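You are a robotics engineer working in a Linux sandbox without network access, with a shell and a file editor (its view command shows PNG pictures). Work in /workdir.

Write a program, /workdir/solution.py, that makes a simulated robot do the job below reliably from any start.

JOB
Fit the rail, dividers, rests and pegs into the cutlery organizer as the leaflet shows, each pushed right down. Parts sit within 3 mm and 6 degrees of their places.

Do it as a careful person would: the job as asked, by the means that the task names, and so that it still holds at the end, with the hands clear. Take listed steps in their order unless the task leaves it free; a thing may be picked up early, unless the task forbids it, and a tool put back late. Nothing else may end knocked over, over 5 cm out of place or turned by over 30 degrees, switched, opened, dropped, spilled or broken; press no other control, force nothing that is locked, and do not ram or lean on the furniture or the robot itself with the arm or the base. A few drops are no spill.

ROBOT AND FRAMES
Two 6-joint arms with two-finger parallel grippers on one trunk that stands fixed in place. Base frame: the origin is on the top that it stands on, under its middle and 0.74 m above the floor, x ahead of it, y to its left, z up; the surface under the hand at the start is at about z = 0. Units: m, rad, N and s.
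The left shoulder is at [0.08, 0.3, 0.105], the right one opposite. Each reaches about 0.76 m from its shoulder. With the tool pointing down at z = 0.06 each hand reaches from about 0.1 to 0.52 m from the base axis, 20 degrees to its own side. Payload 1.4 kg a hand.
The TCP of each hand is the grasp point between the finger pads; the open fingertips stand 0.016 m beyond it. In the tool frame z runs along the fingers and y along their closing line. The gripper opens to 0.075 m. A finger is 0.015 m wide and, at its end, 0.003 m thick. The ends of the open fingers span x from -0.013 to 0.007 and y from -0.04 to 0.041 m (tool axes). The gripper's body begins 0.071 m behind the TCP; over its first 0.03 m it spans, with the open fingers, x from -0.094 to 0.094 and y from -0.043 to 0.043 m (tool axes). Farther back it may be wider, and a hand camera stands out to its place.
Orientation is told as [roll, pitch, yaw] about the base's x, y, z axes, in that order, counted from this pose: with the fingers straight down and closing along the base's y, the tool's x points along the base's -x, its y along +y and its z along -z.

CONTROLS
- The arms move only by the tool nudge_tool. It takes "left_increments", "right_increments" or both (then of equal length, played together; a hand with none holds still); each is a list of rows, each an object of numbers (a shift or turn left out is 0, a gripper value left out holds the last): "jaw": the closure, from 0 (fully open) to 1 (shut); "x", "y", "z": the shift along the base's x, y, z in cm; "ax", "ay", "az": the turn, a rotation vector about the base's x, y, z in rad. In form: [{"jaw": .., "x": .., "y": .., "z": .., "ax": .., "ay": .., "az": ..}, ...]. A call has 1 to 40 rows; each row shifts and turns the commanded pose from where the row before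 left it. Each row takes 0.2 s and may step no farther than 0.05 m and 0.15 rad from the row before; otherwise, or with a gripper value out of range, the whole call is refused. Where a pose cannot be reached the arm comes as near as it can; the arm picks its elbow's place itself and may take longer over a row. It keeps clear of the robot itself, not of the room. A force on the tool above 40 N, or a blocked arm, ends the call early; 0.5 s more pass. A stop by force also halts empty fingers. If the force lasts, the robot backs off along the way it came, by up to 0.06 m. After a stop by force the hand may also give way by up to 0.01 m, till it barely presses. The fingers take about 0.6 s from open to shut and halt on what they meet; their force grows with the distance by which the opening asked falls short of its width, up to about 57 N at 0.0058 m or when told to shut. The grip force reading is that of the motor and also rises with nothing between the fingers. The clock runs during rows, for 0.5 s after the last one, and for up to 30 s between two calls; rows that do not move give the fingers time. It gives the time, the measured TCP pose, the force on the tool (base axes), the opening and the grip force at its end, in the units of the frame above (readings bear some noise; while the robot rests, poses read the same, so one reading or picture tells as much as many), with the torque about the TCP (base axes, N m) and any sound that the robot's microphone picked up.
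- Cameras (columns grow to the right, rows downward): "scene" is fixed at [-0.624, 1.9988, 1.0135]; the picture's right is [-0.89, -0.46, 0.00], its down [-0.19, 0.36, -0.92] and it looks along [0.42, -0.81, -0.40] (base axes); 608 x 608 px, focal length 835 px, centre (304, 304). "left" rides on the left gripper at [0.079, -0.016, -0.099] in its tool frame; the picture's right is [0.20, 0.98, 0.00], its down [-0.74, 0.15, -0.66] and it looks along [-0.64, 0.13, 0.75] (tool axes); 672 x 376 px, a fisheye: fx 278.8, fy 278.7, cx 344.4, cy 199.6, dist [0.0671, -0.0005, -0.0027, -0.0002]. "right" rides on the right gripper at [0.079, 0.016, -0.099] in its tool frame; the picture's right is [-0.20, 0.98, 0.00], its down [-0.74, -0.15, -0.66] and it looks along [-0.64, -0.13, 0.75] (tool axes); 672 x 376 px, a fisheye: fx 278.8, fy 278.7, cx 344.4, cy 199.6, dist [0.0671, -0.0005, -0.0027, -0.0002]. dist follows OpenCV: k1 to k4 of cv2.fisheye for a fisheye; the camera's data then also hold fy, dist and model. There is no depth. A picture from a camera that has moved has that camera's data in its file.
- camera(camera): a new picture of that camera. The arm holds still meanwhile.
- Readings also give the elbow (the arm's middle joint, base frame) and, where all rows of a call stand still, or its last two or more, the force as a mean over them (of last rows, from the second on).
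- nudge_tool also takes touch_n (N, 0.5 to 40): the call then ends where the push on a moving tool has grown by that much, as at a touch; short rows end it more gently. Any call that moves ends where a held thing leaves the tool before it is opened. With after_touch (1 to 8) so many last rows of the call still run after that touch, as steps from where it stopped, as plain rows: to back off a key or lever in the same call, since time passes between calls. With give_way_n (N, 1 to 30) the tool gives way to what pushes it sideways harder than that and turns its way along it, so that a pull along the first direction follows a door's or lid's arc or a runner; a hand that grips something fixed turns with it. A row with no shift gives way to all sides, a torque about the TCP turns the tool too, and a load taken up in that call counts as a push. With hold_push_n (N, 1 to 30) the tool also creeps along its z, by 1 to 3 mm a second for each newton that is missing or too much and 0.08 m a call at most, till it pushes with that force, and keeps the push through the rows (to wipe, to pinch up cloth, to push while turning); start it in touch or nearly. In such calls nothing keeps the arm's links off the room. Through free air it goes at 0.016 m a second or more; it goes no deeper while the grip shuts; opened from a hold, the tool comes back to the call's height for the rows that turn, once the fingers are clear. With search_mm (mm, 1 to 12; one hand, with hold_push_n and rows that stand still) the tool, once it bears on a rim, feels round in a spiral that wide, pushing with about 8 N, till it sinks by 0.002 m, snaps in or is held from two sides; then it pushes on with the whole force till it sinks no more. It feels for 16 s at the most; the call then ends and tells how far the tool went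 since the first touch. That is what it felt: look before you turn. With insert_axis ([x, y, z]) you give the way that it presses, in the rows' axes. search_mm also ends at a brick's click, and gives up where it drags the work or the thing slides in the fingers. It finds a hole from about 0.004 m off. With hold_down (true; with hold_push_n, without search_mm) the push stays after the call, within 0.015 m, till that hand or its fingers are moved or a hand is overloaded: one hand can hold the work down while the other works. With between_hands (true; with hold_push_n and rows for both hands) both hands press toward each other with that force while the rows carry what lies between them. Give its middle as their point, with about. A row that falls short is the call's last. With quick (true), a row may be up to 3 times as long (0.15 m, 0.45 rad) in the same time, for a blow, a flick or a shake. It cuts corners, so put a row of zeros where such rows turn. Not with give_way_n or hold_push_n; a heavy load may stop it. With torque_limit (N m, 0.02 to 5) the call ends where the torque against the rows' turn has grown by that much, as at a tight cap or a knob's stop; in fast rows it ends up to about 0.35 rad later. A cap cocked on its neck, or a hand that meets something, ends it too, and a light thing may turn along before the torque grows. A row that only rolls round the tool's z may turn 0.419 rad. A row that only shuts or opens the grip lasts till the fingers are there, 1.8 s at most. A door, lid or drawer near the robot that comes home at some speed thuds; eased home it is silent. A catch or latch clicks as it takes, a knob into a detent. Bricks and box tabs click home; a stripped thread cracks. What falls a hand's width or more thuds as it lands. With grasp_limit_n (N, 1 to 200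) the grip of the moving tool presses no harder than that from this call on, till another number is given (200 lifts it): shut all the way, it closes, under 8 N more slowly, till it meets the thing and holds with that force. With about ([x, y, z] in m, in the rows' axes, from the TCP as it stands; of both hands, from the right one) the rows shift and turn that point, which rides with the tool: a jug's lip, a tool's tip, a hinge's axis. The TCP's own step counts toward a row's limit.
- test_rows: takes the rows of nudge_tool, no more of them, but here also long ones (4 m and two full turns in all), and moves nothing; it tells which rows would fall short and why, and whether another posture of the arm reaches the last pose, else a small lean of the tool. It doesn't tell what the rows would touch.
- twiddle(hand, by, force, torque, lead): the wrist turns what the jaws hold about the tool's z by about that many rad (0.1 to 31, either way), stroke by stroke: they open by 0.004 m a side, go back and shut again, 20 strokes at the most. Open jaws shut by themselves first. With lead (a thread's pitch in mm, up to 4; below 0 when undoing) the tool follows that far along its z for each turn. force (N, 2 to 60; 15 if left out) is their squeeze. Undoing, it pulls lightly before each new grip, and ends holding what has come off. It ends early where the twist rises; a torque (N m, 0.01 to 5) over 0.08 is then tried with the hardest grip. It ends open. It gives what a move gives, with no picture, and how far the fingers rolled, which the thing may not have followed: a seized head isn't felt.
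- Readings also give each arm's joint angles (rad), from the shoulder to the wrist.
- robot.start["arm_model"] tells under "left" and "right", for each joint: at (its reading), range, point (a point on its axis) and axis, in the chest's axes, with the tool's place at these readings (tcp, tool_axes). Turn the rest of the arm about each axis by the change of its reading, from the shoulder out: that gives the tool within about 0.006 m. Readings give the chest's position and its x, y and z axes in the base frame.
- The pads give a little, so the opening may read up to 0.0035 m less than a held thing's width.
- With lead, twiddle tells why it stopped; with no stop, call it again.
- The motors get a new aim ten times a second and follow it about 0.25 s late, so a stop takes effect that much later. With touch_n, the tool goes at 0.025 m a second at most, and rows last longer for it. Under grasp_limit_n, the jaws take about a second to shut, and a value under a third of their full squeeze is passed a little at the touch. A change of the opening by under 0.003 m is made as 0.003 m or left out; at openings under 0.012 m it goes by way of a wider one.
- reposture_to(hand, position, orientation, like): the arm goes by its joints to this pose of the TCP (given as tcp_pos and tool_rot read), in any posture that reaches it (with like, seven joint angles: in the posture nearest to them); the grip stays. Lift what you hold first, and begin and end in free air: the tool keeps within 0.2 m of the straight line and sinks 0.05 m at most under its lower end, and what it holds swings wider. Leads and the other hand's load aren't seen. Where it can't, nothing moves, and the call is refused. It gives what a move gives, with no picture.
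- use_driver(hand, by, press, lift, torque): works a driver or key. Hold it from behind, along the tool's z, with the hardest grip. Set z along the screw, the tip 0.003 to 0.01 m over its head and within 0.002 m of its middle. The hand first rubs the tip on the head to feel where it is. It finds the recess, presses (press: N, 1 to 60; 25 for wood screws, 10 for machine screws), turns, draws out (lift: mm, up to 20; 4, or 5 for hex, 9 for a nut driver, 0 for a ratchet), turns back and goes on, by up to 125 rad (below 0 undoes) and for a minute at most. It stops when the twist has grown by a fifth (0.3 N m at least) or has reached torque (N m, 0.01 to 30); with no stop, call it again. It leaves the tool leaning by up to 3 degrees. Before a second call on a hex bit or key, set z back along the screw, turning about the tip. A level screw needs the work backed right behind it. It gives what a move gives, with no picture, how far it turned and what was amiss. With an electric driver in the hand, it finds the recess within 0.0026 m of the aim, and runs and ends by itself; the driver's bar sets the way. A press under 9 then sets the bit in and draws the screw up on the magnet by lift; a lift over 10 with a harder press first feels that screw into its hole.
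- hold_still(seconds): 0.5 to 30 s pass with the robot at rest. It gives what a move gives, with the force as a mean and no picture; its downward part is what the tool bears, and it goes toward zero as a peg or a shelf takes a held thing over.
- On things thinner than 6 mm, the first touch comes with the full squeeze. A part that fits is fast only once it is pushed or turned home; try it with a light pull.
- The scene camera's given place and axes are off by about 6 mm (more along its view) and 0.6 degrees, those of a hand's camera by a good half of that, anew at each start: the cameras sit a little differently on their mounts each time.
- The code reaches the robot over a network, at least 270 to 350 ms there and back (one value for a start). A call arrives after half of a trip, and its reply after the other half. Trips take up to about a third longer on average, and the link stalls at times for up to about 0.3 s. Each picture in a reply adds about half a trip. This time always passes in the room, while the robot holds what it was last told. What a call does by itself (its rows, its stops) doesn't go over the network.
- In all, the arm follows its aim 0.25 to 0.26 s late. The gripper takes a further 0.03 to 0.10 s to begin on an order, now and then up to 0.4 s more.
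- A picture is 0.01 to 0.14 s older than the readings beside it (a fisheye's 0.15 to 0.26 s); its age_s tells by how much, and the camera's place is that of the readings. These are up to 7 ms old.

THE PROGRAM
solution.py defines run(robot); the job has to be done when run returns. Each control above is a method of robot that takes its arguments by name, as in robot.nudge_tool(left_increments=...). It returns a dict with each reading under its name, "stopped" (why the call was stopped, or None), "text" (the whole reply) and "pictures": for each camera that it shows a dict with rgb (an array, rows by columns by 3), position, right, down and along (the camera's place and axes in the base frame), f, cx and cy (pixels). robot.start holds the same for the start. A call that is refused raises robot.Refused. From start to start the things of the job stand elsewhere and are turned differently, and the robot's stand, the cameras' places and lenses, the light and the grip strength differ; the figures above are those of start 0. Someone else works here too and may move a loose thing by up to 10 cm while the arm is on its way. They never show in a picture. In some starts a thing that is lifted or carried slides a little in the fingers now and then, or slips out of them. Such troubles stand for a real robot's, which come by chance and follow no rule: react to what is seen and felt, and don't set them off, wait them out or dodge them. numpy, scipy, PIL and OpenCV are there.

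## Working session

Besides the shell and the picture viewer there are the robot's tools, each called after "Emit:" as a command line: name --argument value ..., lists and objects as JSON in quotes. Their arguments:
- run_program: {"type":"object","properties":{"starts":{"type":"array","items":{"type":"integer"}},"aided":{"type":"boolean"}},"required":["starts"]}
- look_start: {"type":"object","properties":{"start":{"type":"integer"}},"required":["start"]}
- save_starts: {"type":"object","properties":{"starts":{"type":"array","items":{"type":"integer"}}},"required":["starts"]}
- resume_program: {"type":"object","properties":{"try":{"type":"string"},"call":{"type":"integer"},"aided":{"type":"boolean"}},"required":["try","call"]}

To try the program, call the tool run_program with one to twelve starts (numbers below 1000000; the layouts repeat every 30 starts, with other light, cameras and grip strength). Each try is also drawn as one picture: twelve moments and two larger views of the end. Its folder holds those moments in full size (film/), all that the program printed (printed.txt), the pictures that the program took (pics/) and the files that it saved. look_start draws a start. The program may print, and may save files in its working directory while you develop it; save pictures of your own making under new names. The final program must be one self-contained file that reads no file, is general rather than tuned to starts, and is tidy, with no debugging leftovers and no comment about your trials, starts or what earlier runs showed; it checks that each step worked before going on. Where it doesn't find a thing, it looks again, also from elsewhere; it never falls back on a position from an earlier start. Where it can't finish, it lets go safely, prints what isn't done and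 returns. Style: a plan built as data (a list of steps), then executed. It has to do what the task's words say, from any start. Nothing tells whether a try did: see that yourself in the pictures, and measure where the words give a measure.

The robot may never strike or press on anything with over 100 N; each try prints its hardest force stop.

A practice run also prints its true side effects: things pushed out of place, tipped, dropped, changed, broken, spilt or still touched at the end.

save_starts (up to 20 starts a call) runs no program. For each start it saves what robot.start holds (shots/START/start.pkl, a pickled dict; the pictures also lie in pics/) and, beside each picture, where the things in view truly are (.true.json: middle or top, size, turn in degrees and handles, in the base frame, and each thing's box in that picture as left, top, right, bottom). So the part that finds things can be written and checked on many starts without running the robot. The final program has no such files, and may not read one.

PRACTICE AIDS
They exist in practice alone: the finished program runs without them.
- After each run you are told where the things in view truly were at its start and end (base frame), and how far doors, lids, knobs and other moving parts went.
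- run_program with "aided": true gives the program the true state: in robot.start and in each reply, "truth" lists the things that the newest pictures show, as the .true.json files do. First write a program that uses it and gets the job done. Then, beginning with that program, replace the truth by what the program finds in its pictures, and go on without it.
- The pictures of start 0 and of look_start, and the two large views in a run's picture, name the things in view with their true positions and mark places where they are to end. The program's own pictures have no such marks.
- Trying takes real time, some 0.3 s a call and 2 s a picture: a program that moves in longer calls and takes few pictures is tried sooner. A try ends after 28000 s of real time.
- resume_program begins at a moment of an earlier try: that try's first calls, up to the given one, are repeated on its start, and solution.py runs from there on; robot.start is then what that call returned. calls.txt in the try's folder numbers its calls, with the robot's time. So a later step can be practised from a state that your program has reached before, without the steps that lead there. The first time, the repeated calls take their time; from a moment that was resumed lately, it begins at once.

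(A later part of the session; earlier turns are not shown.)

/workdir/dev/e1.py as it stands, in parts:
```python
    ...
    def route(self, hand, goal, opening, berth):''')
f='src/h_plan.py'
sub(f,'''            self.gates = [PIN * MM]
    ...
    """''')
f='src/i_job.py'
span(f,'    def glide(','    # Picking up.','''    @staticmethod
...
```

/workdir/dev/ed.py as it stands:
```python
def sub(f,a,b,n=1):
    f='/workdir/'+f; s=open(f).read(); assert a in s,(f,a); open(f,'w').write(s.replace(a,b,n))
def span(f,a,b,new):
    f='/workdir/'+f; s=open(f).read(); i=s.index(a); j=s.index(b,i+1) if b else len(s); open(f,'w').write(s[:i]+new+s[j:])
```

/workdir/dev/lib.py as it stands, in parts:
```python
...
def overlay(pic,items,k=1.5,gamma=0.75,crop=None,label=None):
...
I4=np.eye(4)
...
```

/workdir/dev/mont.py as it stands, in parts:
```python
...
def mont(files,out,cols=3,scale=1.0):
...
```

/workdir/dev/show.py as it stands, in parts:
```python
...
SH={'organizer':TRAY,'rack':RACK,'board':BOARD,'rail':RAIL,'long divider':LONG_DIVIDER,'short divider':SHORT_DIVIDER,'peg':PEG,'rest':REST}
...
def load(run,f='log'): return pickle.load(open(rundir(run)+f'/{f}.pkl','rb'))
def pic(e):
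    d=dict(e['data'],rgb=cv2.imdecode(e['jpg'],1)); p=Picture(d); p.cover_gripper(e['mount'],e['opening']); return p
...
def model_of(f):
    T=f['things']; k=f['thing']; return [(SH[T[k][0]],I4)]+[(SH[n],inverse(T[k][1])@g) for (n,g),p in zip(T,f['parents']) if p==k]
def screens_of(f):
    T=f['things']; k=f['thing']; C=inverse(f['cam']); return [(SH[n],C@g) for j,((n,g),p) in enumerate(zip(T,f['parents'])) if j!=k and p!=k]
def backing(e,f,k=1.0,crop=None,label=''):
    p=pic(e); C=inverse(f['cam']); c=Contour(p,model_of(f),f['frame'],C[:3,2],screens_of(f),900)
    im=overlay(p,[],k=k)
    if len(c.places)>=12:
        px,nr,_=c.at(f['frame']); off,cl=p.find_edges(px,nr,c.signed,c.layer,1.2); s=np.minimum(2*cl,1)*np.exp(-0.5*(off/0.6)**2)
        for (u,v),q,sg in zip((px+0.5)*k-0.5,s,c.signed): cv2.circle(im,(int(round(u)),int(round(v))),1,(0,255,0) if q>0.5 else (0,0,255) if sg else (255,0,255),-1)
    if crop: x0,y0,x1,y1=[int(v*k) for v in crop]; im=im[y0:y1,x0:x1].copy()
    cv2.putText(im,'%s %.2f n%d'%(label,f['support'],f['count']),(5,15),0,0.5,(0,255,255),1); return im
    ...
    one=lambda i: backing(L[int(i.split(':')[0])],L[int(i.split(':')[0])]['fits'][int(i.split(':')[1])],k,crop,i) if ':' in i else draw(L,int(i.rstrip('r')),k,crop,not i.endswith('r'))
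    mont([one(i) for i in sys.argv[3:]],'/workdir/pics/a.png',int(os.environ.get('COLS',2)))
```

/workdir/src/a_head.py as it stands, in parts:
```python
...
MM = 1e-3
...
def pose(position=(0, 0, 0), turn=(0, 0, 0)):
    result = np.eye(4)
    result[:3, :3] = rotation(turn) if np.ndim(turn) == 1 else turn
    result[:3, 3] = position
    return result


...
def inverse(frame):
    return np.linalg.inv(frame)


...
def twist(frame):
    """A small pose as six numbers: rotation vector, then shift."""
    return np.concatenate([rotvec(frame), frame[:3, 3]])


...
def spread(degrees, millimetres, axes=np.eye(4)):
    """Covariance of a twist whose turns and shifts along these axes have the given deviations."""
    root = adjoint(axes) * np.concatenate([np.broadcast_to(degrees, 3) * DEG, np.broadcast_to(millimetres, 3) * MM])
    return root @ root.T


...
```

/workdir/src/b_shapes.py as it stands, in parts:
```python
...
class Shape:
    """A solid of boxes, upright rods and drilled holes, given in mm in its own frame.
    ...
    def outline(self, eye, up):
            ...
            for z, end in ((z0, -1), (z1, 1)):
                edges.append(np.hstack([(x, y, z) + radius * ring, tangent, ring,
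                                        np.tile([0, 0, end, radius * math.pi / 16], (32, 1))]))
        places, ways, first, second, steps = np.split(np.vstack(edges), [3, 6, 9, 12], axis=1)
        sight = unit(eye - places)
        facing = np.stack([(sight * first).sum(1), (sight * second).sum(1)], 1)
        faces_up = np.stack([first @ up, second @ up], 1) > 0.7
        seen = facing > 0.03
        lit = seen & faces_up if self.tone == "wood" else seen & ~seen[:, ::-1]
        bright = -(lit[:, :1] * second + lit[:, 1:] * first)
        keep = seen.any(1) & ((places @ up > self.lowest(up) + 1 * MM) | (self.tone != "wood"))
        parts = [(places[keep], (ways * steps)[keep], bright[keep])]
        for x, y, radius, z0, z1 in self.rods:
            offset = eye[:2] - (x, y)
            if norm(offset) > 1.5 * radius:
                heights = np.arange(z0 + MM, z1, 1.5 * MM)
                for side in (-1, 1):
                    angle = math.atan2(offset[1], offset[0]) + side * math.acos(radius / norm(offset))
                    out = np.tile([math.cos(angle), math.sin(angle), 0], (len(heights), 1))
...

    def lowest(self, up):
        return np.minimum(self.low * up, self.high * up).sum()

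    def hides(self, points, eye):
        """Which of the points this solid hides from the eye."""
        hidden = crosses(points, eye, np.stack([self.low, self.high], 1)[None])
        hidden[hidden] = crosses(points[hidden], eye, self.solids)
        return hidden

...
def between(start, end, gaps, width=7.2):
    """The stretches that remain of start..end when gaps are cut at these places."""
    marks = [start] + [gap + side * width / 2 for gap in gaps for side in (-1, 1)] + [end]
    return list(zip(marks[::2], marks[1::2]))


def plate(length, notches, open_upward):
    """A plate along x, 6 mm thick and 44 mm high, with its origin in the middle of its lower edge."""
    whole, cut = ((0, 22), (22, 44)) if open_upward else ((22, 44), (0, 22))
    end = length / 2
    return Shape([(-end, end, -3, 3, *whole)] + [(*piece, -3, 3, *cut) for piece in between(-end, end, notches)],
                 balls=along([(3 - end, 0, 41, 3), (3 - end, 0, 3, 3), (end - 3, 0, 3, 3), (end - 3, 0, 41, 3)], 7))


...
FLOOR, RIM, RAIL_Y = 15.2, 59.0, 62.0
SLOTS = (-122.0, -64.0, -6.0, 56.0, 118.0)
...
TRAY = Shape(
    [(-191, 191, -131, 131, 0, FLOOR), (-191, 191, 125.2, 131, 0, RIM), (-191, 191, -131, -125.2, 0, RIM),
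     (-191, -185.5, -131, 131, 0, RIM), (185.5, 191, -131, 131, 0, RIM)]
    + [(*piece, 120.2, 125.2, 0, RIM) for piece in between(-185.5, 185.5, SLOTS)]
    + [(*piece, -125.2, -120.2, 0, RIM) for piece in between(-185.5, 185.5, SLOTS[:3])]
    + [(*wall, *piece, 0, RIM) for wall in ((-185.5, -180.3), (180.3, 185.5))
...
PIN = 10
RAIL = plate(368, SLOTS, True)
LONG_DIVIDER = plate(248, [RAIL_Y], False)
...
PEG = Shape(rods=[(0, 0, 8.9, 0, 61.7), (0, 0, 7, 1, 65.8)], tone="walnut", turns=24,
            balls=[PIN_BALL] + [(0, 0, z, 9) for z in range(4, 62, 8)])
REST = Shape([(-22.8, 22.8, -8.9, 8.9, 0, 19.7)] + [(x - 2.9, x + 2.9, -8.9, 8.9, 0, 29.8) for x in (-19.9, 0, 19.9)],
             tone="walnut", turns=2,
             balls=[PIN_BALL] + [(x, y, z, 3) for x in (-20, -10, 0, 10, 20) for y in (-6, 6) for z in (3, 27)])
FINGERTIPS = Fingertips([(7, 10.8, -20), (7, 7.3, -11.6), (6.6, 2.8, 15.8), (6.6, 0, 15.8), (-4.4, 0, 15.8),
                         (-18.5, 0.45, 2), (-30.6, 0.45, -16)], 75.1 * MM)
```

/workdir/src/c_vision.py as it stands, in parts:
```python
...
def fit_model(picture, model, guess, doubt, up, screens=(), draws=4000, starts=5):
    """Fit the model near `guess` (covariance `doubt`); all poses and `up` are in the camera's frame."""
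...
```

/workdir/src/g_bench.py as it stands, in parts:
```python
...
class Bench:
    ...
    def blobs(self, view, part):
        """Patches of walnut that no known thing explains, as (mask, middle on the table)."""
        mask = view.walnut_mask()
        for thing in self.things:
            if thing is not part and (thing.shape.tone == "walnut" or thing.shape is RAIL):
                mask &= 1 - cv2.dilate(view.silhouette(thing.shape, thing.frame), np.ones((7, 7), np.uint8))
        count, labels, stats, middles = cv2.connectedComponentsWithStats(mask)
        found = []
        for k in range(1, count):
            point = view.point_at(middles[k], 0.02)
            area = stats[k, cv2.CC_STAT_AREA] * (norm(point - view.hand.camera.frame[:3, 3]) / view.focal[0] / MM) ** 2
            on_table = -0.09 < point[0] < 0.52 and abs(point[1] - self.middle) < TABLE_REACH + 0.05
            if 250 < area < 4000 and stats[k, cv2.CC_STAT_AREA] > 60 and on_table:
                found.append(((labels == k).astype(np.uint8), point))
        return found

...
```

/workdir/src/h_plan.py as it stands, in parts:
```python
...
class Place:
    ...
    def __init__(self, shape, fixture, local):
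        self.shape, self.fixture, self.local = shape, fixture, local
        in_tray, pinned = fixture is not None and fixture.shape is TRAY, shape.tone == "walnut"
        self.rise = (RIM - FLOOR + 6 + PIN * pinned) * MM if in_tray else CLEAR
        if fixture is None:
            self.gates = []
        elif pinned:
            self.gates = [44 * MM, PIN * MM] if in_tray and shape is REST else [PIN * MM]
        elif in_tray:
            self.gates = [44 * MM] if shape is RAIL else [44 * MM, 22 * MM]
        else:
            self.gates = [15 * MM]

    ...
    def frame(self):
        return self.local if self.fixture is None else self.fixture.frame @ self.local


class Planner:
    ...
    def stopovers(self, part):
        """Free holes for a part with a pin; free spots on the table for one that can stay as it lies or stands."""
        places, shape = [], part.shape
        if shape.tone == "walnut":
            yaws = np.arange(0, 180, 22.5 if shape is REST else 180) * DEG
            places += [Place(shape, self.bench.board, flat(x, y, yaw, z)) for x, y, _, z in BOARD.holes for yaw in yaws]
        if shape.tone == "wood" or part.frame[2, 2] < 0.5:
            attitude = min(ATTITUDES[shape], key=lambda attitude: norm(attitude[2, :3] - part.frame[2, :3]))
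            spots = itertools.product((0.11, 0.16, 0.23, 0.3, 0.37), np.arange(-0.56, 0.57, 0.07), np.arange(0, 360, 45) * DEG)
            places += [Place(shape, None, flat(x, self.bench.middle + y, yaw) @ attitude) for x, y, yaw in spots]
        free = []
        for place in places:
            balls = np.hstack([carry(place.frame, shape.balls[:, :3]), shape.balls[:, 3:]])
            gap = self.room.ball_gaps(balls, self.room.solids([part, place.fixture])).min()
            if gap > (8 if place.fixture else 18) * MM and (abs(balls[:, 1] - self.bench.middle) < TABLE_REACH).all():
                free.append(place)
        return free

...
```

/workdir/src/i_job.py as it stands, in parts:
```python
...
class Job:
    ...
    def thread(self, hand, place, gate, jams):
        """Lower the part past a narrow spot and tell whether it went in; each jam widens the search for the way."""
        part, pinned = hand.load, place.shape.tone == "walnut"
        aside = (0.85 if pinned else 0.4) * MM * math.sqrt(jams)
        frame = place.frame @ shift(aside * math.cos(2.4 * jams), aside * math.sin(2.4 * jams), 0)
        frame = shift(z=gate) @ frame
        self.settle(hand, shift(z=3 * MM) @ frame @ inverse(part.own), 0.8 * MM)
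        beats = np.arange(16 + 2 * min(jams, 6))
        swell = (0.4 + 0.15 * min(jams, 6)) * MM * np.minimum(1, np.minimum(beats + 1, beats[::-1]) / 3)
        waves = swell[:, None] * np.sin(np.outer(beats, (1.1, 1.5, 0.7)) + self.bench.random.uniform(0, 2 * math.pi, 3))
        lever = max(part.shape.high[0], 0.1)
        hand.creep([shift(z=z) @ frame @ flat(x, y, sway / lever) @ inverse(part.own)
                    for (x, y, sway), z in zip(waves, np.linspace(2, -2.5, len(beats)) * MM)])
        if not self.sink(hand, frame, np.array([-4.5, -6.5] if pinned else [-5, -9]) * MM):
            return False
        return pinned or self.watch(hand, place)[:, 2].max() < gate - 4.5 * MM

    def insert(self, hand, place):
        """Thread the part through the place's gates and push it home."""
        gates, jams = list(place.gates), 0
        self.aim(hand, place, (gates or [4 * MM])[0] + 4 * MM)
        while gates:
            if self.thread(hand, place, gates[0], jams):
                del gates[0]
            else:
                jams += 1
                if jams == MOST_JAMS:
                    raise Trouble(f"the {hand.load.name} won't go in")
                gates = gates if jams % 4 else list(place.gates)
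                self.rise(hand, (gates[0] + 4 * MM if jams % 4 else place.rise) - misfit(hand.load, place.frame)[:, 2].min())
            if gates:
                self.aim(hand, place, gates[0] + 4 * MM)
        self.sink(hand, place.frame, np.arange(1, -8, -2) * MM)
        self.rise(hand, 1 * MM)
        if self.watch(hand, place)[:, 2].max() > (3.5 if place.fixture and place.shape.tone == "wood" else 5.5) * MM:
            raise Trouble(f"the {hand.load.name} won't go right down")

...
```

```bash
cd /workdir/dev; cat > h1.py <<'EOF'
from show import *
# held fits: support at the pose seen right after the pick, signed vs unsigned silhouettes
orig=Shape.outline
src=open('/workdir/src/b_shapes.py').read()
def variant(mode):
    s=src.replace('lit = seen & faces_up if','lit = seen & faces_up & (seen[:, ::-1] | (len(self.balls)==0 or %s)) if'%(mode==0))
    g=dict(globals()); exec(s,g); Shape.outline=g['Shape'].outline
for run in sys.argv[1:]:
    L=load(run); ref=None; out=[]
    for i,e in enumerate(L):
        if e['load'] is None: ref=None; continue
        F=[f for f in e['fits'] if f['thing']==e['load']]
        if not F or SH[e['things'][e['load']][0]].tone!='wood': continue
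        f=F[0]
        if ref is None: ref=f['frame']
        p=pic(e); C=inverse(f['cam']); r=[]
        for mode in (0,1):
            variant(mode)
            a=fit_model(p,model_of(f),ref,f['doubt'],C[:3,2],screens_of(f))
            pads=inverse(e['mount'])
            w=fit_model(p,model_of(f),ref,f['doubt']+spread((0,8,0),(5,0,8),pads),C[:3,2],screens_of(f))
            d=twist(inverse(pads)@w.frame@inverse(ref)@pads)
            r.append('%.2f/%.2f (%4.1f %5.1f %5.1f)'%(a.merit,w.merit,d[1]*57,d[3]*1e3,d[5]*1e3))
        if i<int(os.environ.get('N',60)): print(run,i,e['things'][e['load']][0][:5],' | '.join(r))
        else: break
EOF
N=52 python3 h1.py 017_1
```

```text
017_1 17 rail 0.80/0.80 (-0.7   0.6  -0.5) | 0.80/0.78 (-0.8  -0.1  -0.3)
017_1 18 rail 0.48/0.30 (12.4   0.3  -3.6) | 0.62/0.33 (15.0   4.2  -3.5)
017_1 19 rail 0.37/0.53 ( 1.5   0.9  -0.7) | 0.46/0.65 ( 2.1   0.6   1.5)
017_1 20 rail 0.30/0.35 (11.8   0.8  -3.6) | 0.46/0.31 (13.2   4.7  -6.9)
017_1 21 rail 0.45/0.28 (13.8   4.9  -6.6) | 0.59/0.29 (13.6   2.5  -5.2)
017_1 22 rail 0.44/0.30 (12.3   4.1  -6.2) | 0.58/0.30 (13.2   4.1  -6.5)
017_1 23 rail 0.28/0.25 (12.1  -0.6  -0.9) | 0.32/0.62 (-4.9   1.9   0.4)
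017_1 24 rail 0.31/0.41 ( 9.1   2.9  -3.8) | 0.35/0.39 ( 9.2   3.0  -3.7)
017_1 25 rail 0.29/0.32 (10.7   3.1  -2.4) | 0.33/0.63 (-4.9   2.1   0.3)
017_1 26 rail 0.29/0.31 ( 9.1   1.1  -3.1) | 0.32/0.65 (-5.0   1.9   0.3)
017_1 27 rail 0.27/0.31 ( 9.9   2.1  -2.6) | 0.31/0.64 (-5.0   1.9   0.4)
017_1 28 rail 0.28/0.31 (10.1   2.5  -2.8) | 0.32/0.64 (-5.2   1.9   0.2)
017_1 29 rail 0.29/0.25 ( 9.1   1.6  -3.2) | 0.33/0.57 (-4.7   1.8   0.4)
017_1 30 rail 0.36/0.41 ( 5.5   1.3  -2.9) | 0.39/0.37 ( 8.7   0.8  -2.8)
017_1 31 rail 0.30/0.35 ( 9.2   1.0  -3.6) | 0.34/0.34 ( 9.1   1.0  -3.8)
017_1 32 rail 0.30/0.33 ( 9.8   1.2  -2.4) | 0.34/0.32 (10.5   3.1  -2.8)
017_1 33 rail 0.32/0.30 (11.1   0.8  -1.0) | 0.36/0.29 (10.3   1.3  -1.3)
017_1 34 rail 0.28/0.27 (10.1   3.1  -1.6) | 0.32/0.64 (-5.4   1.8   0.5)
017_1 35 rail 0.20/0.25 ( 7.8  -0.0   1.0) | 0.23/0.63 (-11.5   2.0   1.0)
017_1 36 rail 0.20/0.25 ( 8.4   1.2   0.5) | 0.23/0.65 (-11.3   1.9   1.0)
017_1 37 rail 0.19/0.32 ( 6.6   2.1  -0.6) | 0.22/0.64 (-11.3   2.2   1.0)
017_1 38 rail 0.21/0.28 ( 6.8   1.3  -1.2) | 0.24/0.63 (-11.3   2.2   0.9)
017_1 39 rail 0.20/0.55 (-8.6   1.5   1.8) | 0.23/0.63 (-9.0   1.2   1.9)
017_1 43 long  0.45/0.38 (-0.4   0.0  -0.0) | 0.36/0.31 (-0.4   0.0  -0.1)
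017_1 44 long  0.52/0.42 ( 0.3   0.2  -4.2) | 0.55/0.57 ( 0.3   0.2  -4.2)
017_1 45 long  0.38/0.56 ( 0.8  -0.3  -5.0) | 0.47/0.65 ( 0.8  -0.3  -5.0)
017_1 46 long  0.46/0.54 ( 1.1  -0.6  -5.0) | 0.50/0.64 ( 1.1  -0.6  -5.0)
017_1 47 long  0.47/0.47 (-3.7   0.8  -4.5) | 0.41/0.67 ( 1.2  -0.5  -4.3)
017_1 48 long  0.51/0.52 (-0.2   0.5  -0.7) | 0.45/0.29 ( 0.4  -1.5  34.4)
```

```bash
cd /workdir/dev; cat > h2.py <<'EOF'
from show import *
src=open('/workdir/src/b_shapes.py').read()
s=src.replace('lit = seen & faces_up if','lit = seen & faces_up & (seen[:, ::-1] | (len(self.balls)==0)) if')
g=dict(globals()); exec(s,g); Shape.outline=g['Shape'].outline
L=load('017_1'); ref=[f for f in L[17]['fits'] if f['thing']==L[17]['load']][0]['frame']
ims=[]
for i in (18,20,43):
    e=L[i]; f=dict([f for f in e['fits'] if f['thing']==e['load']][0]); p=pic(e); C=inverse(f['cam']); pads=inverse(e['mount'])
    if i==43: ref=f['frame']
    a=fit_model(p,model_of(f),ref,f['doubt'],C[:3,2],screens_of(f))
    w=fit_model(p,model_of(f),ref,f['doubt']+spread((0,8,0),(5,0,8),pads),C[:3,2],screens_of(f))
    crop=(240,0,460,260)
    ims.append(overlay(p,[],k=2,crop=crop))
    for x in (a,w):
        f.update(frame=x.frame,support=x.support,count=x.count); ims.append(backing(e,f,2,crop,str(i)))
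mont(ims,'/workdir/pics/a.png',3)
EOF
python3 h2.py
```

```text
(no output)
```

View /workdir/pics/a.png

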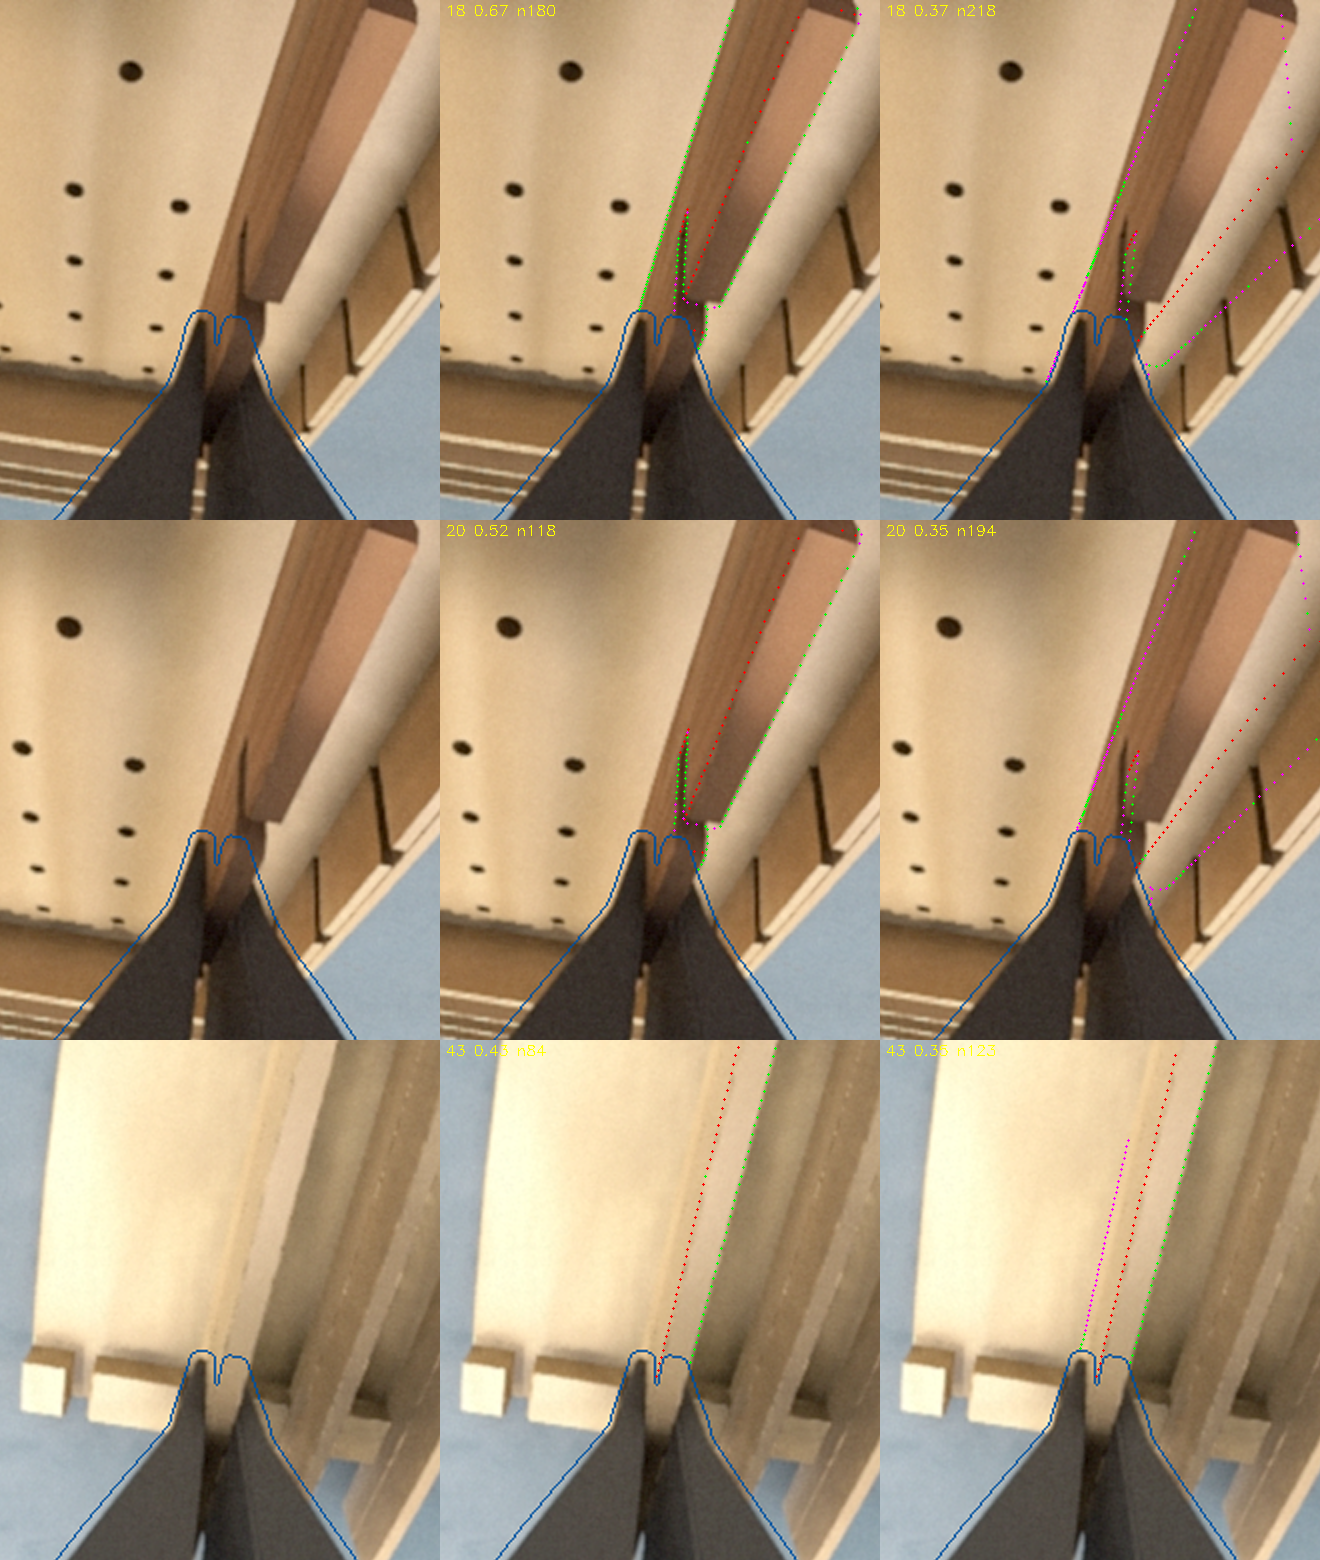

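```bash
cd /workdir/dev; cat > e2.py <<'EOF'
from ed import *
f='src/b_shapes.py'
sub(f,'''        lit = seen & faces_up if self.tone == "wood" else seen & ~seen[:, ::-1]
''','''        loose = len(self.balls) > 0
        lit = seen & ~seen[:, ::-1] if self.tone == "walnut" else seen & faces_up & (seen[:, ::-1] | (not loose))
''')
sub(f,'''(places @ up > self.lowest(up) + 1 * MM) | (self.tone != "wood"))''','''(places[:, 2] > 1 * MM) | loose)''')
span(f,'    def lowest(self, up):','    def hides','')
sub(f,'def plate(length, notches, open_upward):','def plate(length, notches, open_upward, tone="wood"):')
sub(f,'''for piece in between(-end, end, notches)],
''','''for piece in between(-end, end, notches)], tone=tone,
''')
sub(f,'RAIL = plate(368, SLOTS, True)','RAIL = plate(368, SLOTS, True, "walnut")')
sub(f,'''FINGERTIPS = ''','''PINNED = (PEG, REST)
FINGERTIPS = ''')
sub('src/g_bench.py','''(thing.shape.tone == "walnut" or thing.shape is RAIL)''','''thing.shape.tone == "walnut"''')
f='src/h_plan.py'
sub(f,'''fixture.shape is TRAY, shape.tone == "walnut"''','''fixture.shape is TRAY, shape in PINNED''')
sub(f,'''if shape.tone == "walnut":''','''if shape in PINNED:''')
sub(f,'''if shape.tone == "wood" or''','''if shape not in PINNED or''')
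f='src/i_job.py'
sub(f,'''hand.load, place.shape.tone == "walnut"''','''hand.load, place.shape in PINNED''')
sub(f,'''place.shape.tone == "wood"''','''place.shape not in PINNED''')
EOF
python3 e2.py; grep -n 'tone' ../src/*.py | cut -c1-140
cat > h1.py <<'EOF'
from show import *
for run in sys.argv[1:]:
    L=load(run); ref=None; out=[]
    for i,e in enumerate(L):
        if e['load'] is None: ref=None; continue
        F=[f for f in e['fits'] if f['thing']==e['load']]
        if not F or SH[e['things'][e['load']][0]] in PINNED: continue
        f=F[0]
        if ref is None: ref=f['frame']
        p=pic(e); C=inverse(f['cam']); r=[]; pads=inverse(e['mount'])
        for up in (0,spread((0,2,0),(1.5,0,1.5),pads),spread((0,8,0),(5,0,8),pads)):
            w=fit_model(p,model_of(f),ref,f['doubt']+up,C[:3,2],screens_of(f))
            d=twist(inverse(pads)@w.frame@inverse(ref)@pads)
            r.append('%.2f (%4.1f %5.1f %5.1f)'%(w.merit,d[1]*57,d[3]*1e3,d[5]*1e3))
        if i>=int(os.environ.get('N',60)): break
        if i>=int(os.environ.get('M',0)): print(run,i,e['things'][e['load']][0][:5],'%.2f'%f['support'],' | '.join(r))
EOF
N=60 python3 h1.py 017_1
```

```text
../src/b_shapes.py:8:    `tone` names the picture channel in which the solid stands out. A part that is carried has
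../src/b_shapes.py:12:    def __init__(self, boxes=(), rods=(), holes=(), tone="wood", balls=(), turns=1):
../src/b_shapes.py:17:        self.tone, self.turns = tone, np.array([turn(z=2 * math.pi * k / turns) for k in range(turns)])
../src/b_shapes.py:62:        lit = seen & ~seen[:, ::-1] if self.tone == "walnut" else seen & faces_up & (seen[:, ::-1] | (not loose))
../src/b_shapes.py:97:    tone = "dark"
../src/b_shapes.py:131:def plate(length, notches, open_upward, tone="wood"):
../src/b_shapes.py:135:    return Shape([(-end, end, -3, 3, *whole)] + [(*piece, -3, 3, *cut) for piece in between(-end, end, notches)], ton
../src/b_shapes.py:169:PEG = Shape(rods=[(0, 0, 8.9, 0, 61.7), (0, 0, 7, 1, 65.8)], tone="walnut", turns=24,
../src/b_shapes.py:172:             tone="walnut", turns=2,
../src/c_vision.py:123:                           np.full(len(places), TONES.index(shape.tone))))
../src/c_vision.py:124:        places, steps, bright, tones = map(np.concatenate, zip(*pieces))
../src/c_vision.py:136:        self.layer = (tones[keep, None] * (0, picture.size[1])).astype(np.float32)
../src/g_bench.py:263:            if thing is not part and thing.shape.tone == "walnut":
017_1 17 rail 0.85 0.72 (-0.2  -0.4   0.4) | 0.72 (-0.5  -0.6   0.2) | 0.72 (-0.7  -0.7   0.0)
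017_1 18 rail 0.53 0.55 ( 0.0   0.0   0.1) | 0.60 ( 0.1   0.9  -0.1) | 0.60 ( 0.1   0.8  -0.1)
017_1 19 rail 0.43 0.57 ( 0.1  -0.1   0.3) | 0.57 ( 0.4   1.3  -0.2) | 0.57 ( 0.5   0.4   0.5)
017_1 20 rail 0.36 0.54 ( 0.1   0.0   0.0) | 0.55 ( 0.4   1.4  -0.4) | 0.53 ( 0.7  -0.5   1.0)
017_1 21 rail 0.58 0.53 ( 0.1   0.2  -0.0) | 0.54 ( 0.3   0.9  -0.1) | 0.56 ( 0.3   1.5  -0.4)
017_1 22 rail 0.63 0.53 ( 0.1   0.2   0.2) | 0.57 ( 0.3   0.9   0.1) | 0.53 ( 0.3   1.7  -0.3)
017_1 23 rail 0.12 0.28 ( 0.0   0.0   0.0) | 0.59 (-4.8   1.4   0.5) | 0.62 (-4.9   1.4   0.5)
017_1 24 rail 0.63 0.26 ( 0.0   0.1  -0.1) | 0.54 (-4.8   1.2   0.8) | 0.57 (-4.9   1.9   0.5)
017_1 25 rail 0.48 0.27 ( 0.0   0.1  -0.1) | 0.54 (-4.7   2.1   0.5) | 0.58 (-4.8   2.1   0.4)
017_1 26 rail 0.48 0.28 ( 0.0   0.1  -0.0) | 0.57 (-4.9   1.2   0.6) | 0.57 (-5.0   1.9   0.3)
017_1 27 rail 0.48 0.27 ( 0.0   0.0   0.0) | 0.55 (-5.0   1.0   0.6) | 0.57 (-5.0   1.9   0.5)
017_1 28 rail 0.48 0.27 ( 0.0   0.0   0.0) | 0.57 (-5.1   1.9   0.3) | 0.59 (-5.2   1.9   0.3)
017_1 29 rail 0.37 0.28 ( 0.0   0.0  -0.0) | 0.61 (-4.7   1.4   0.7) | 0.63 (-4.7   1.9   0.5)
017_1 30 rail 0.46 0.34 ( 0.0   0.0   0.0) | 0.56 (-4.4   1.5   0.7) | 0.57 (-4.4   0.6   0.9)
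017_1 31 rail 0.57 0.26 ( 0.0   0.0   0.0) | 0.55 (-4.5   0.9   0.5) | 0.57 (-4.5   0.9   0.5)
017_1 32 rail 0.49 0.27 ( 0.0   0.1   0.0) | 0.57 (-4.5   1.5   0.5) | 0.59 (-4.5   1.8   0.3)
017_1 33 rail 0.49 0.28 ( 0.0   0.0   0.0) | 0.56 (-4.7   0.8   0.8) | 0.57 (-4.7   1.7   0.5)
017_1 34 rail 0.44 0.31 ( 0.0   0.0   0.0) | 0.57 (-5.3   1.2   0.8) | 0.60 (-5.3   1.2   0.8)
017_1 35 rail 0.23 0.20 ( 0.0   0.0   0.0) | 0.24 ( 2.0  -0.2  -1.2) | 0.53 (-11.6   2.2   0.9)
017_1 36 rail 0.41 0.21 ( 0.1   0.2   0.2) | 0.22 ( 2.4   0.2   0.5) | 0.55 (-11.4   2.0   0.9)
017_1 37 rail 0.46 0.18 ( 0.0   0.0   0.0) | 0.25 ( 2.2  -0.0  -1.1) | 0.55 (-11.3   2.3   1.0)
017_1 38 rail 0.47 0.22 ( 0.0  -0.0   0.1) | 0.22 ( 1.8   0.1  -0.9) | 0.59 (-11.4   2.2   0.9)
017_1 39 rail 0.59 0.22 (-0.1   0.0  -0.2) | 0.54 (-8.6   1.5   1.9) | 0.63 (-9.1   1.3   1.8)
017_1 43 long  0.53 0.31 (-0.1  -0.0   0.1) | 0.31 (-0.4  -0.0   0.0) | 0.31 (-0.5   0.0  -0.1)
017_1 44 long  0.71 0.55 (-0.1  -0.0   0.0) | 0.65 ( 0.7   0.3  -2.9) | 0.67 ( 0.3   0.2  -4.4)
017_1 45 long  0.72 0.51 (-0.0   0.0  -0.2) | 0.64 ( 1.2   0.3  -3.9) | 0.65 ( 0.8  -0.3  -5.0)
017_1 46 long  0.67 0.50 (-0.1   0.0  -0.2) | 0.62 ( 1.4   0.2  -3.8) | 0.64 ( 1.1  -0.6  -5.0)
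017_1 47 long  0.66 0.61 ( 0.2   0.1  -0.0) | 0.61 ( 0.6   0.1   0.2) | 0.66 ( 1.1  -0.5  -4.3)
017_1 48 long  0.85 0.60 (-0.1  -0.0  -0.3) | 0.60 ( 0.3   0.1  -0.2) | 0.60 ( 0.3   0.4  -0.1)
017_1 52 long  0.57 0.44 (-0.1  -0.0   0.0) | 0.44 (-0.0  -0.0   0.1) | 0.44 ( 0.0   0.0   0.2)
017_1 53 long  0.72 0.60 (-0.6  -0.1   0.4) | 0.68 ( 1.1   0.3  -2.7) | 0.68 ( 1.1   0.0  -4.0)
017_1 54 long  0.72 0.44 (-0.2   0.0  -0.1) | 0.64 ( 2.0   0.2  -3.4) | 0.65 ( 1.5  -1.3  -4.6)
017_1 55 long  0.62 0.43 (-0.2   0.0  -0.1) | 0.61 ( 2.1   0.1  -3.6) | 0.63 ( 1.7  -1.8  -5.0)
017_1 56 long  0.65 0.55 ( 0.1   0.4  -0.8) | 0.64 ( 2.3  -0.0  -3.6) | 0.66 ( 2.1  -1.7  -4.5)
017_1 57 long  0.79 0.51 ( 0.2   0.4  -0.8) | 0.56 ( 1.9   0.0  -0.5) | 0.27 ( 1.8  -1.4  34.3)
```

```bash
cd /workdir/dev; cat > h2.py <<'EOF'
from show import *
L=load('017_1'); ims=[]
for i0,i in ((43,45),(52,54)):
    ref=[f for f in L[i0]['fits'] if f['thing']==L[i0]['load']][0]['frame']
    e=L[i]; f=dict([f for f in e['fits'] if f['thing']==e['load']][0]); p=pic(e); C=inverse(f['cam']); pads=inverse(e['mount'])
    a=fit_model(p,model_of(f),ref,f['doubt'],C[:3,2],screens_of(f))
    w=fit_model(p,model_of(f),ref,f['doubt']+spread((0,8,0),(5,0,8),pads),C[:3,2],screens_of(f))
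    crop=(300,0,440,200)
    ims.append(overlay(p,[],k=3,crop=crop))
    for x in (a,w):
        f.update(frame=x.frame,support=x.support,count=x.count); ims.append(backing(e,f,3,crop,str(i)))
mont(ims,'/workdir/pics/a.png',3)
EOF
python3 h2.py
```

```text
(no output)
```

View /workdir/pics/a.png

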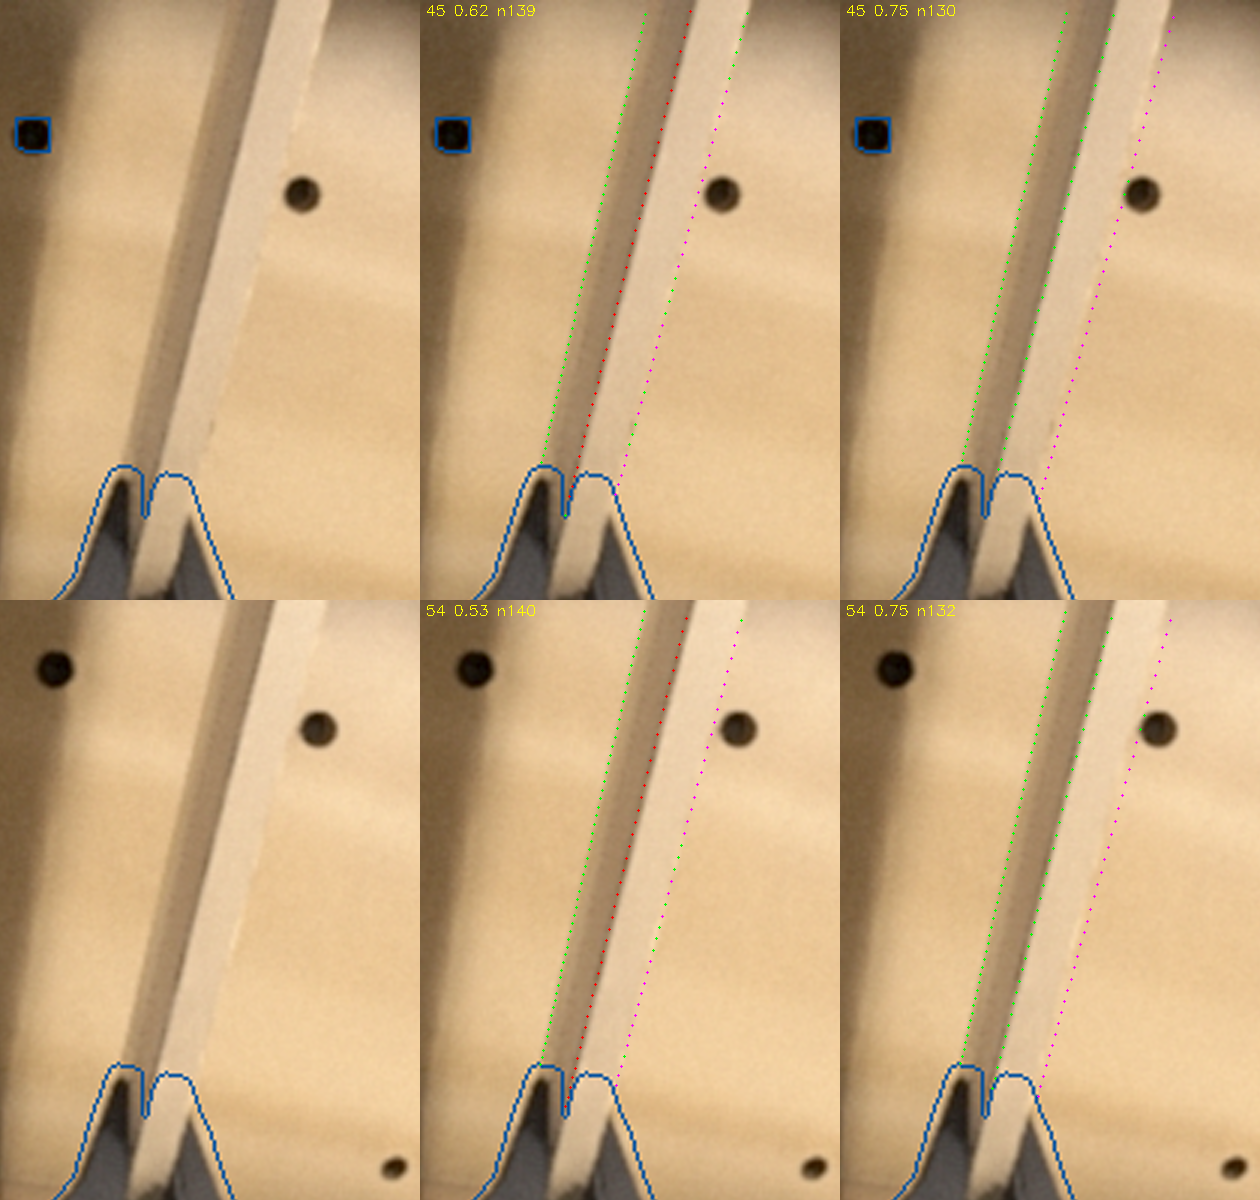

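```bash
cd /workdir/dev; cat > h3.py <<'EOF'
from show import *
def pl(length,notches,up,tone,t):
    whole, cut = ((0, 22), (22, 44)) if up else ((22, 44), (0, 22)); end=length/2
    return Shape([(-end,end,-t/2,t/2,*whole)]+[(*p,-t/2,t/2,*cut) for p in between(-end,end,notches)],tone=tone,balls=[(0,0,0,1)])
A={'rail':(368,SLOTS,True,'walnut'),'long divider':(248,[RAIL_Y],False,'wood'),'short divider':(73,[-25.5],False,'wood')}
TS=(6,5.7,5.4); S={(n,t):pl(*a,t) for n,a in A.items() for t in TS}
for run in sys.argv[1:]:
    L=load(run); ref=None
    for i,e in enumerate(L):
        if e['load'] is None and not any(f['parents'][f['thing']] is None and f['thing']>2 and e['opening']<0.007 for f in e['fits']): ref=None; continue
        F=[f for f in e['fits'] if f['thing']>2 and e['things'][f['thing']][0] in A]
        if not F: continue
        f=F[0]; n=e['things'][f['thing']][0]
        if ref is None: ref=f['guess']; D=f['doubt']; k=0
        k+=1
        if k not in (3,): continue
        p=pic(e); C=inverse(f['cam']); r=[]; pads=inverse(e['mount'])
        for t in TS:
            w=fit_model(p,[(S[n,t],I4)],ref,D+spread((0,4,0),(3,0,5),pads),C[:3,2],screens_of(f))
            d=twist(inverse(ref)@w.frame@pose((0,0,0.035)))-[0,0,0,0,0,0.035]
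            g=twist(inverse(pads)@w.frame@inverse(ref)@pads)
            r.append('%.2f (%4.1f %5.1f %5.1f)'%(w.merit,g[1]*57,g[3]*1e3,g[5]*1e3))
        print(run,i,n[:5],' | '.join(r))
EOF
python3 h3.py 017_1 017_2 017_9 017_12 013_26; python3 -c "
import json
for t in json.load(open('/workdir/shots/0/pics/000_scene.true.json'))[:30] if isinstance(json.load(open('/workdir/shots/0/pics/000_scene.true.json')),list) else [json.load(open('/workdir/shots/0/pics/000_scene.true.json'))]: print(str(t)[:600])
" | head -8
```

```text
017_1 18 rail 0.59 ( 0.7  -1.0   1.7) | 0.62 ( 0.3  -0.9   0.3) | 0.63 ( 1.4  -0.6  -0.3)
017_1 44 long  0.69 (-0.1   0.2  -2.6) | 0.77 (-0.9  -0.0  -0.3) | 0.77 ( 0.5   0.0  -3.2)
017_1 53 long  0.71 (-0.4   0.1  -1.8) | 0.75 (-1.0   0.0  -0.6) | 0.75 (-0.2   0.0  -2.8)
017_1 62 long  0.78 (-1.9  -0.2   2.3) | 0.82 (-0.7   0.0   0.2) | 0.82 ( 0.4  -0.1  -2.9)
017_1 71 short 0.74 ( 0.5  -2.2   0.7) | 0.74 ( 1.4  -0.7  -3.8) | 0.71 ( 1.3   1.4  -9.2)
017_1 78 short 0.58 ( 0.4  -4.8  -9.3) | 0.54 ( 2.9  -0.6   1.5) | 0.54 (-0.5   0.3 -12.2)
017_1 87 short 0.74 ( 0.2  -1.7  -0.0) | 0.75 ( 1.4  -0.8  -3.5) | 0.72 ( 1.9   0.8  -8.3)
017_1 94 short 0.64 ( 1.1  -1.0   7.6) | 0.64 ( 0.9   1.0   4.1) | 0.60 ( 0.3   1.9   2.0)
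017_2 17 rail 0.71 ( 0.7   0.4   1.4) | 0.70 ( 1.1   0.3  -0.8) | 0.67 ( 1.8   2.1  -3.2)
017_2 25 long  0.75 ( 2.0  -1.8   2.5) | 0.74 ( 3.2  -0.7   2.1) | 0.72 ( 3.4  -0.1   1.3)
017_2 39 long  0.77 ( 0.3  -0.6   1.2) | 0.77 ( 0.2  -0.1  -1.7) | 0.75 ( 0.1   0.3  -4.3)
017_2 46 long  0.66 ( 0.5   0.5  -5.6) | 0.63 ( 0.4   1.8  -2.9) | 0.60 ( 0.1   2.8  -3.9)
017_2 55 long  0.76 ( 0.2  -0.4   1.2) | 0.77 ( 0.5  -0.1  -1.4) | 0.72 ( 0.5   0.2  -3.5)
017_2 62 long  0.65 ( 0.2   0.1  -4.7) | 0.63 ( 1.1   1.8  -9.4) | 0.57 (-0.3   1.4   0.2)
017_2 72 short 0.62 (-1.4  -0.3  -0.4) | 0.66 ( 0.3   0.1  -0.7) | 0.62 ( 0.2   0.8  -2.0)
017_2 81 short 0.71 ( 0.7  -0.3   0.9) | 0.70 ( 0.4   0.6  -0.9) | 0.65 ( 0.2   0.9  -1.5)
017_9 17 rail 0.74 ( 3.1   2.8   4.1) | 0.76 ( 4.3   3.9   3.7) | 0.74 ( 3.6   2.3   3.3)
017_9 32 long  0.75 (-0.7  -0.7   0.9) | 0.75 (-1.1  -0.3  -2.1) | 0.71 (-1.6   0.0  -4.8)
017_9 41 long  0.75 (-0.2  -0.6   1.3) | 0.78 (-0.4  -0.1  -1.5) | 0.75 (-0.6   0.4  -5.1)
017_9 50 long  0.72 (-0.1  -0.3   1.0) | 0.73 ( 0.0  -0.0  -1.3) | 0.72 ( 0.1   0.6  -4.9)
017_9 59 short 0.66 ( 0.1  -0.0   0.3) | 0.61 (-0.1   0.9  -1.8) | 0.57 (-2.0   0.3  -2.6)
017_9 68 short 0.63 ( 0.4  -0.5   0.7) | 0.64 ( 0.6  -0.3   0.6) | 0.62 ( 0.9   1.2  -1.5)
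017_12 18 rail 0.72 ( 0.9   1.1  -1.6) | 0.72 ( 1.0   2.8  -3.6) | 0.72 ( 1.0   0.5  -2.7)
017_12 26 long  0.77 ( 0.3  -1.8   1.6) | 0.79 ( 0.4  -1.4  -0.6) | 0.75 ( 0.3  -0.9  -3.5)
017_12 35 long  0.73 ( 0.0  -1.0   0.4) | 0.82 (-0.0  -0.9   0.5) | 0.79 ( 0.2  -0.4  -2.3)
017_12 44 long  0.73 (-0.5  -1.5   2.4) | 0.75 (-0.6  -0.7  -0.3) | 0.72 ( 0.1   0.1  -2.9)
017_12 54 short 0.59 ( 0.2   0.1   0.1) | 0.61 ( 0.7   0.7  -0.2) | 0.60 ( 0.4   1.8  -2.3)
017_12 63 short 0.63 ( 3.0  -3.8   2.5) | 0.68 (-2.4   1.1  -0.7) | 0.65 (-1.7   2.2  -3.0)
017_12 70 short 0.64 (-0.6  -1.0   0.2) | 0.66 (-0.7  -0.4  -1.0) | 0.66 (-1.2   1.3  -4.7)
013_26 16 rail 0.75 ( 1.5   1.5   0.4) | 0.75 ( 1.0   1.5  -0.4) | 0.77 (-0.7   0.9  -1.2)
013_26 30 long  0.70 (-0.9  -0.6  -0.2) | 0.79 (-0.7  -0.6   0.7) | 0.78 ( 0.3   0.5  -1.9)
013_26 39 long  0.72 ( 0.3  -1.1   1.1) | 0.78 ( 0.6  -0.8   0.5) | 0.78 (-0.6  -0.1  -2.5)
013_26 48 long  0.73 (-0.2  -0.4   0.2) | 0.76 ( 0.2  -0.1  -0.3) | 0.74 ( 0.1   0.4  -2.6)
013_26 57 short 0.72 ( 2.2  -3.6   1.6) | 0.72 ( 4.2  -3.0  -1.4) | 0.68 ( 4.5  -1.5  -5.3)
013_26 64 short 0.74 ( 0.6  -1.4   3.3) | 0.74 ( 0.1   0.1   0.3) | 0.72 (-0.4   1.9  -3.3)
013_26 74 short 0.75 ( 1.3  -1.4  -1.5) | 0.72 ( 1.1   0.6  -3.0) | 0.66 ( 0.1   1.7  -2.4)
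013_26 81 short 0.70 (-0.5  -0.3   1.3) | 0.68 (-0.9   1.1  -1.5) | 0.64 ( 0.0   0.2   1.1)
{'time_s': 0.0, 'things': [{'name': 'cutlery organizer', 'centre': [0.303, 0.211, 0.03], 'size': [0.382, 0.262, 0.059], 'yaw': -73.0, 'tilt': 0, 'foot_top_z': [0.0, 0.059], 'box': [242, 296, 355, 385]}, {'name': 'cross rail', 'centre': [0.36, 0.58, 0.028], 'size': [0.368, 0.006, 0.044], 'yaw': 0.0, 'tilt': 0, 'foot_top_z': [0.006, 0.05], 'box': [149, 369, 283, 422]}, {'name': 'long divider', 'centre': [0.305, 0.54, 0.028], 'size': [0.248, 0.006, 0.044], 'yaw': 0.0, 'tilt': 0, 'foot_top_z': [0.006, 0.05], 'box': [197, 373, 289, 413]}, {'name': 'long divider', 'centre': [0.305, 0.5, 0.028], 'siz
```

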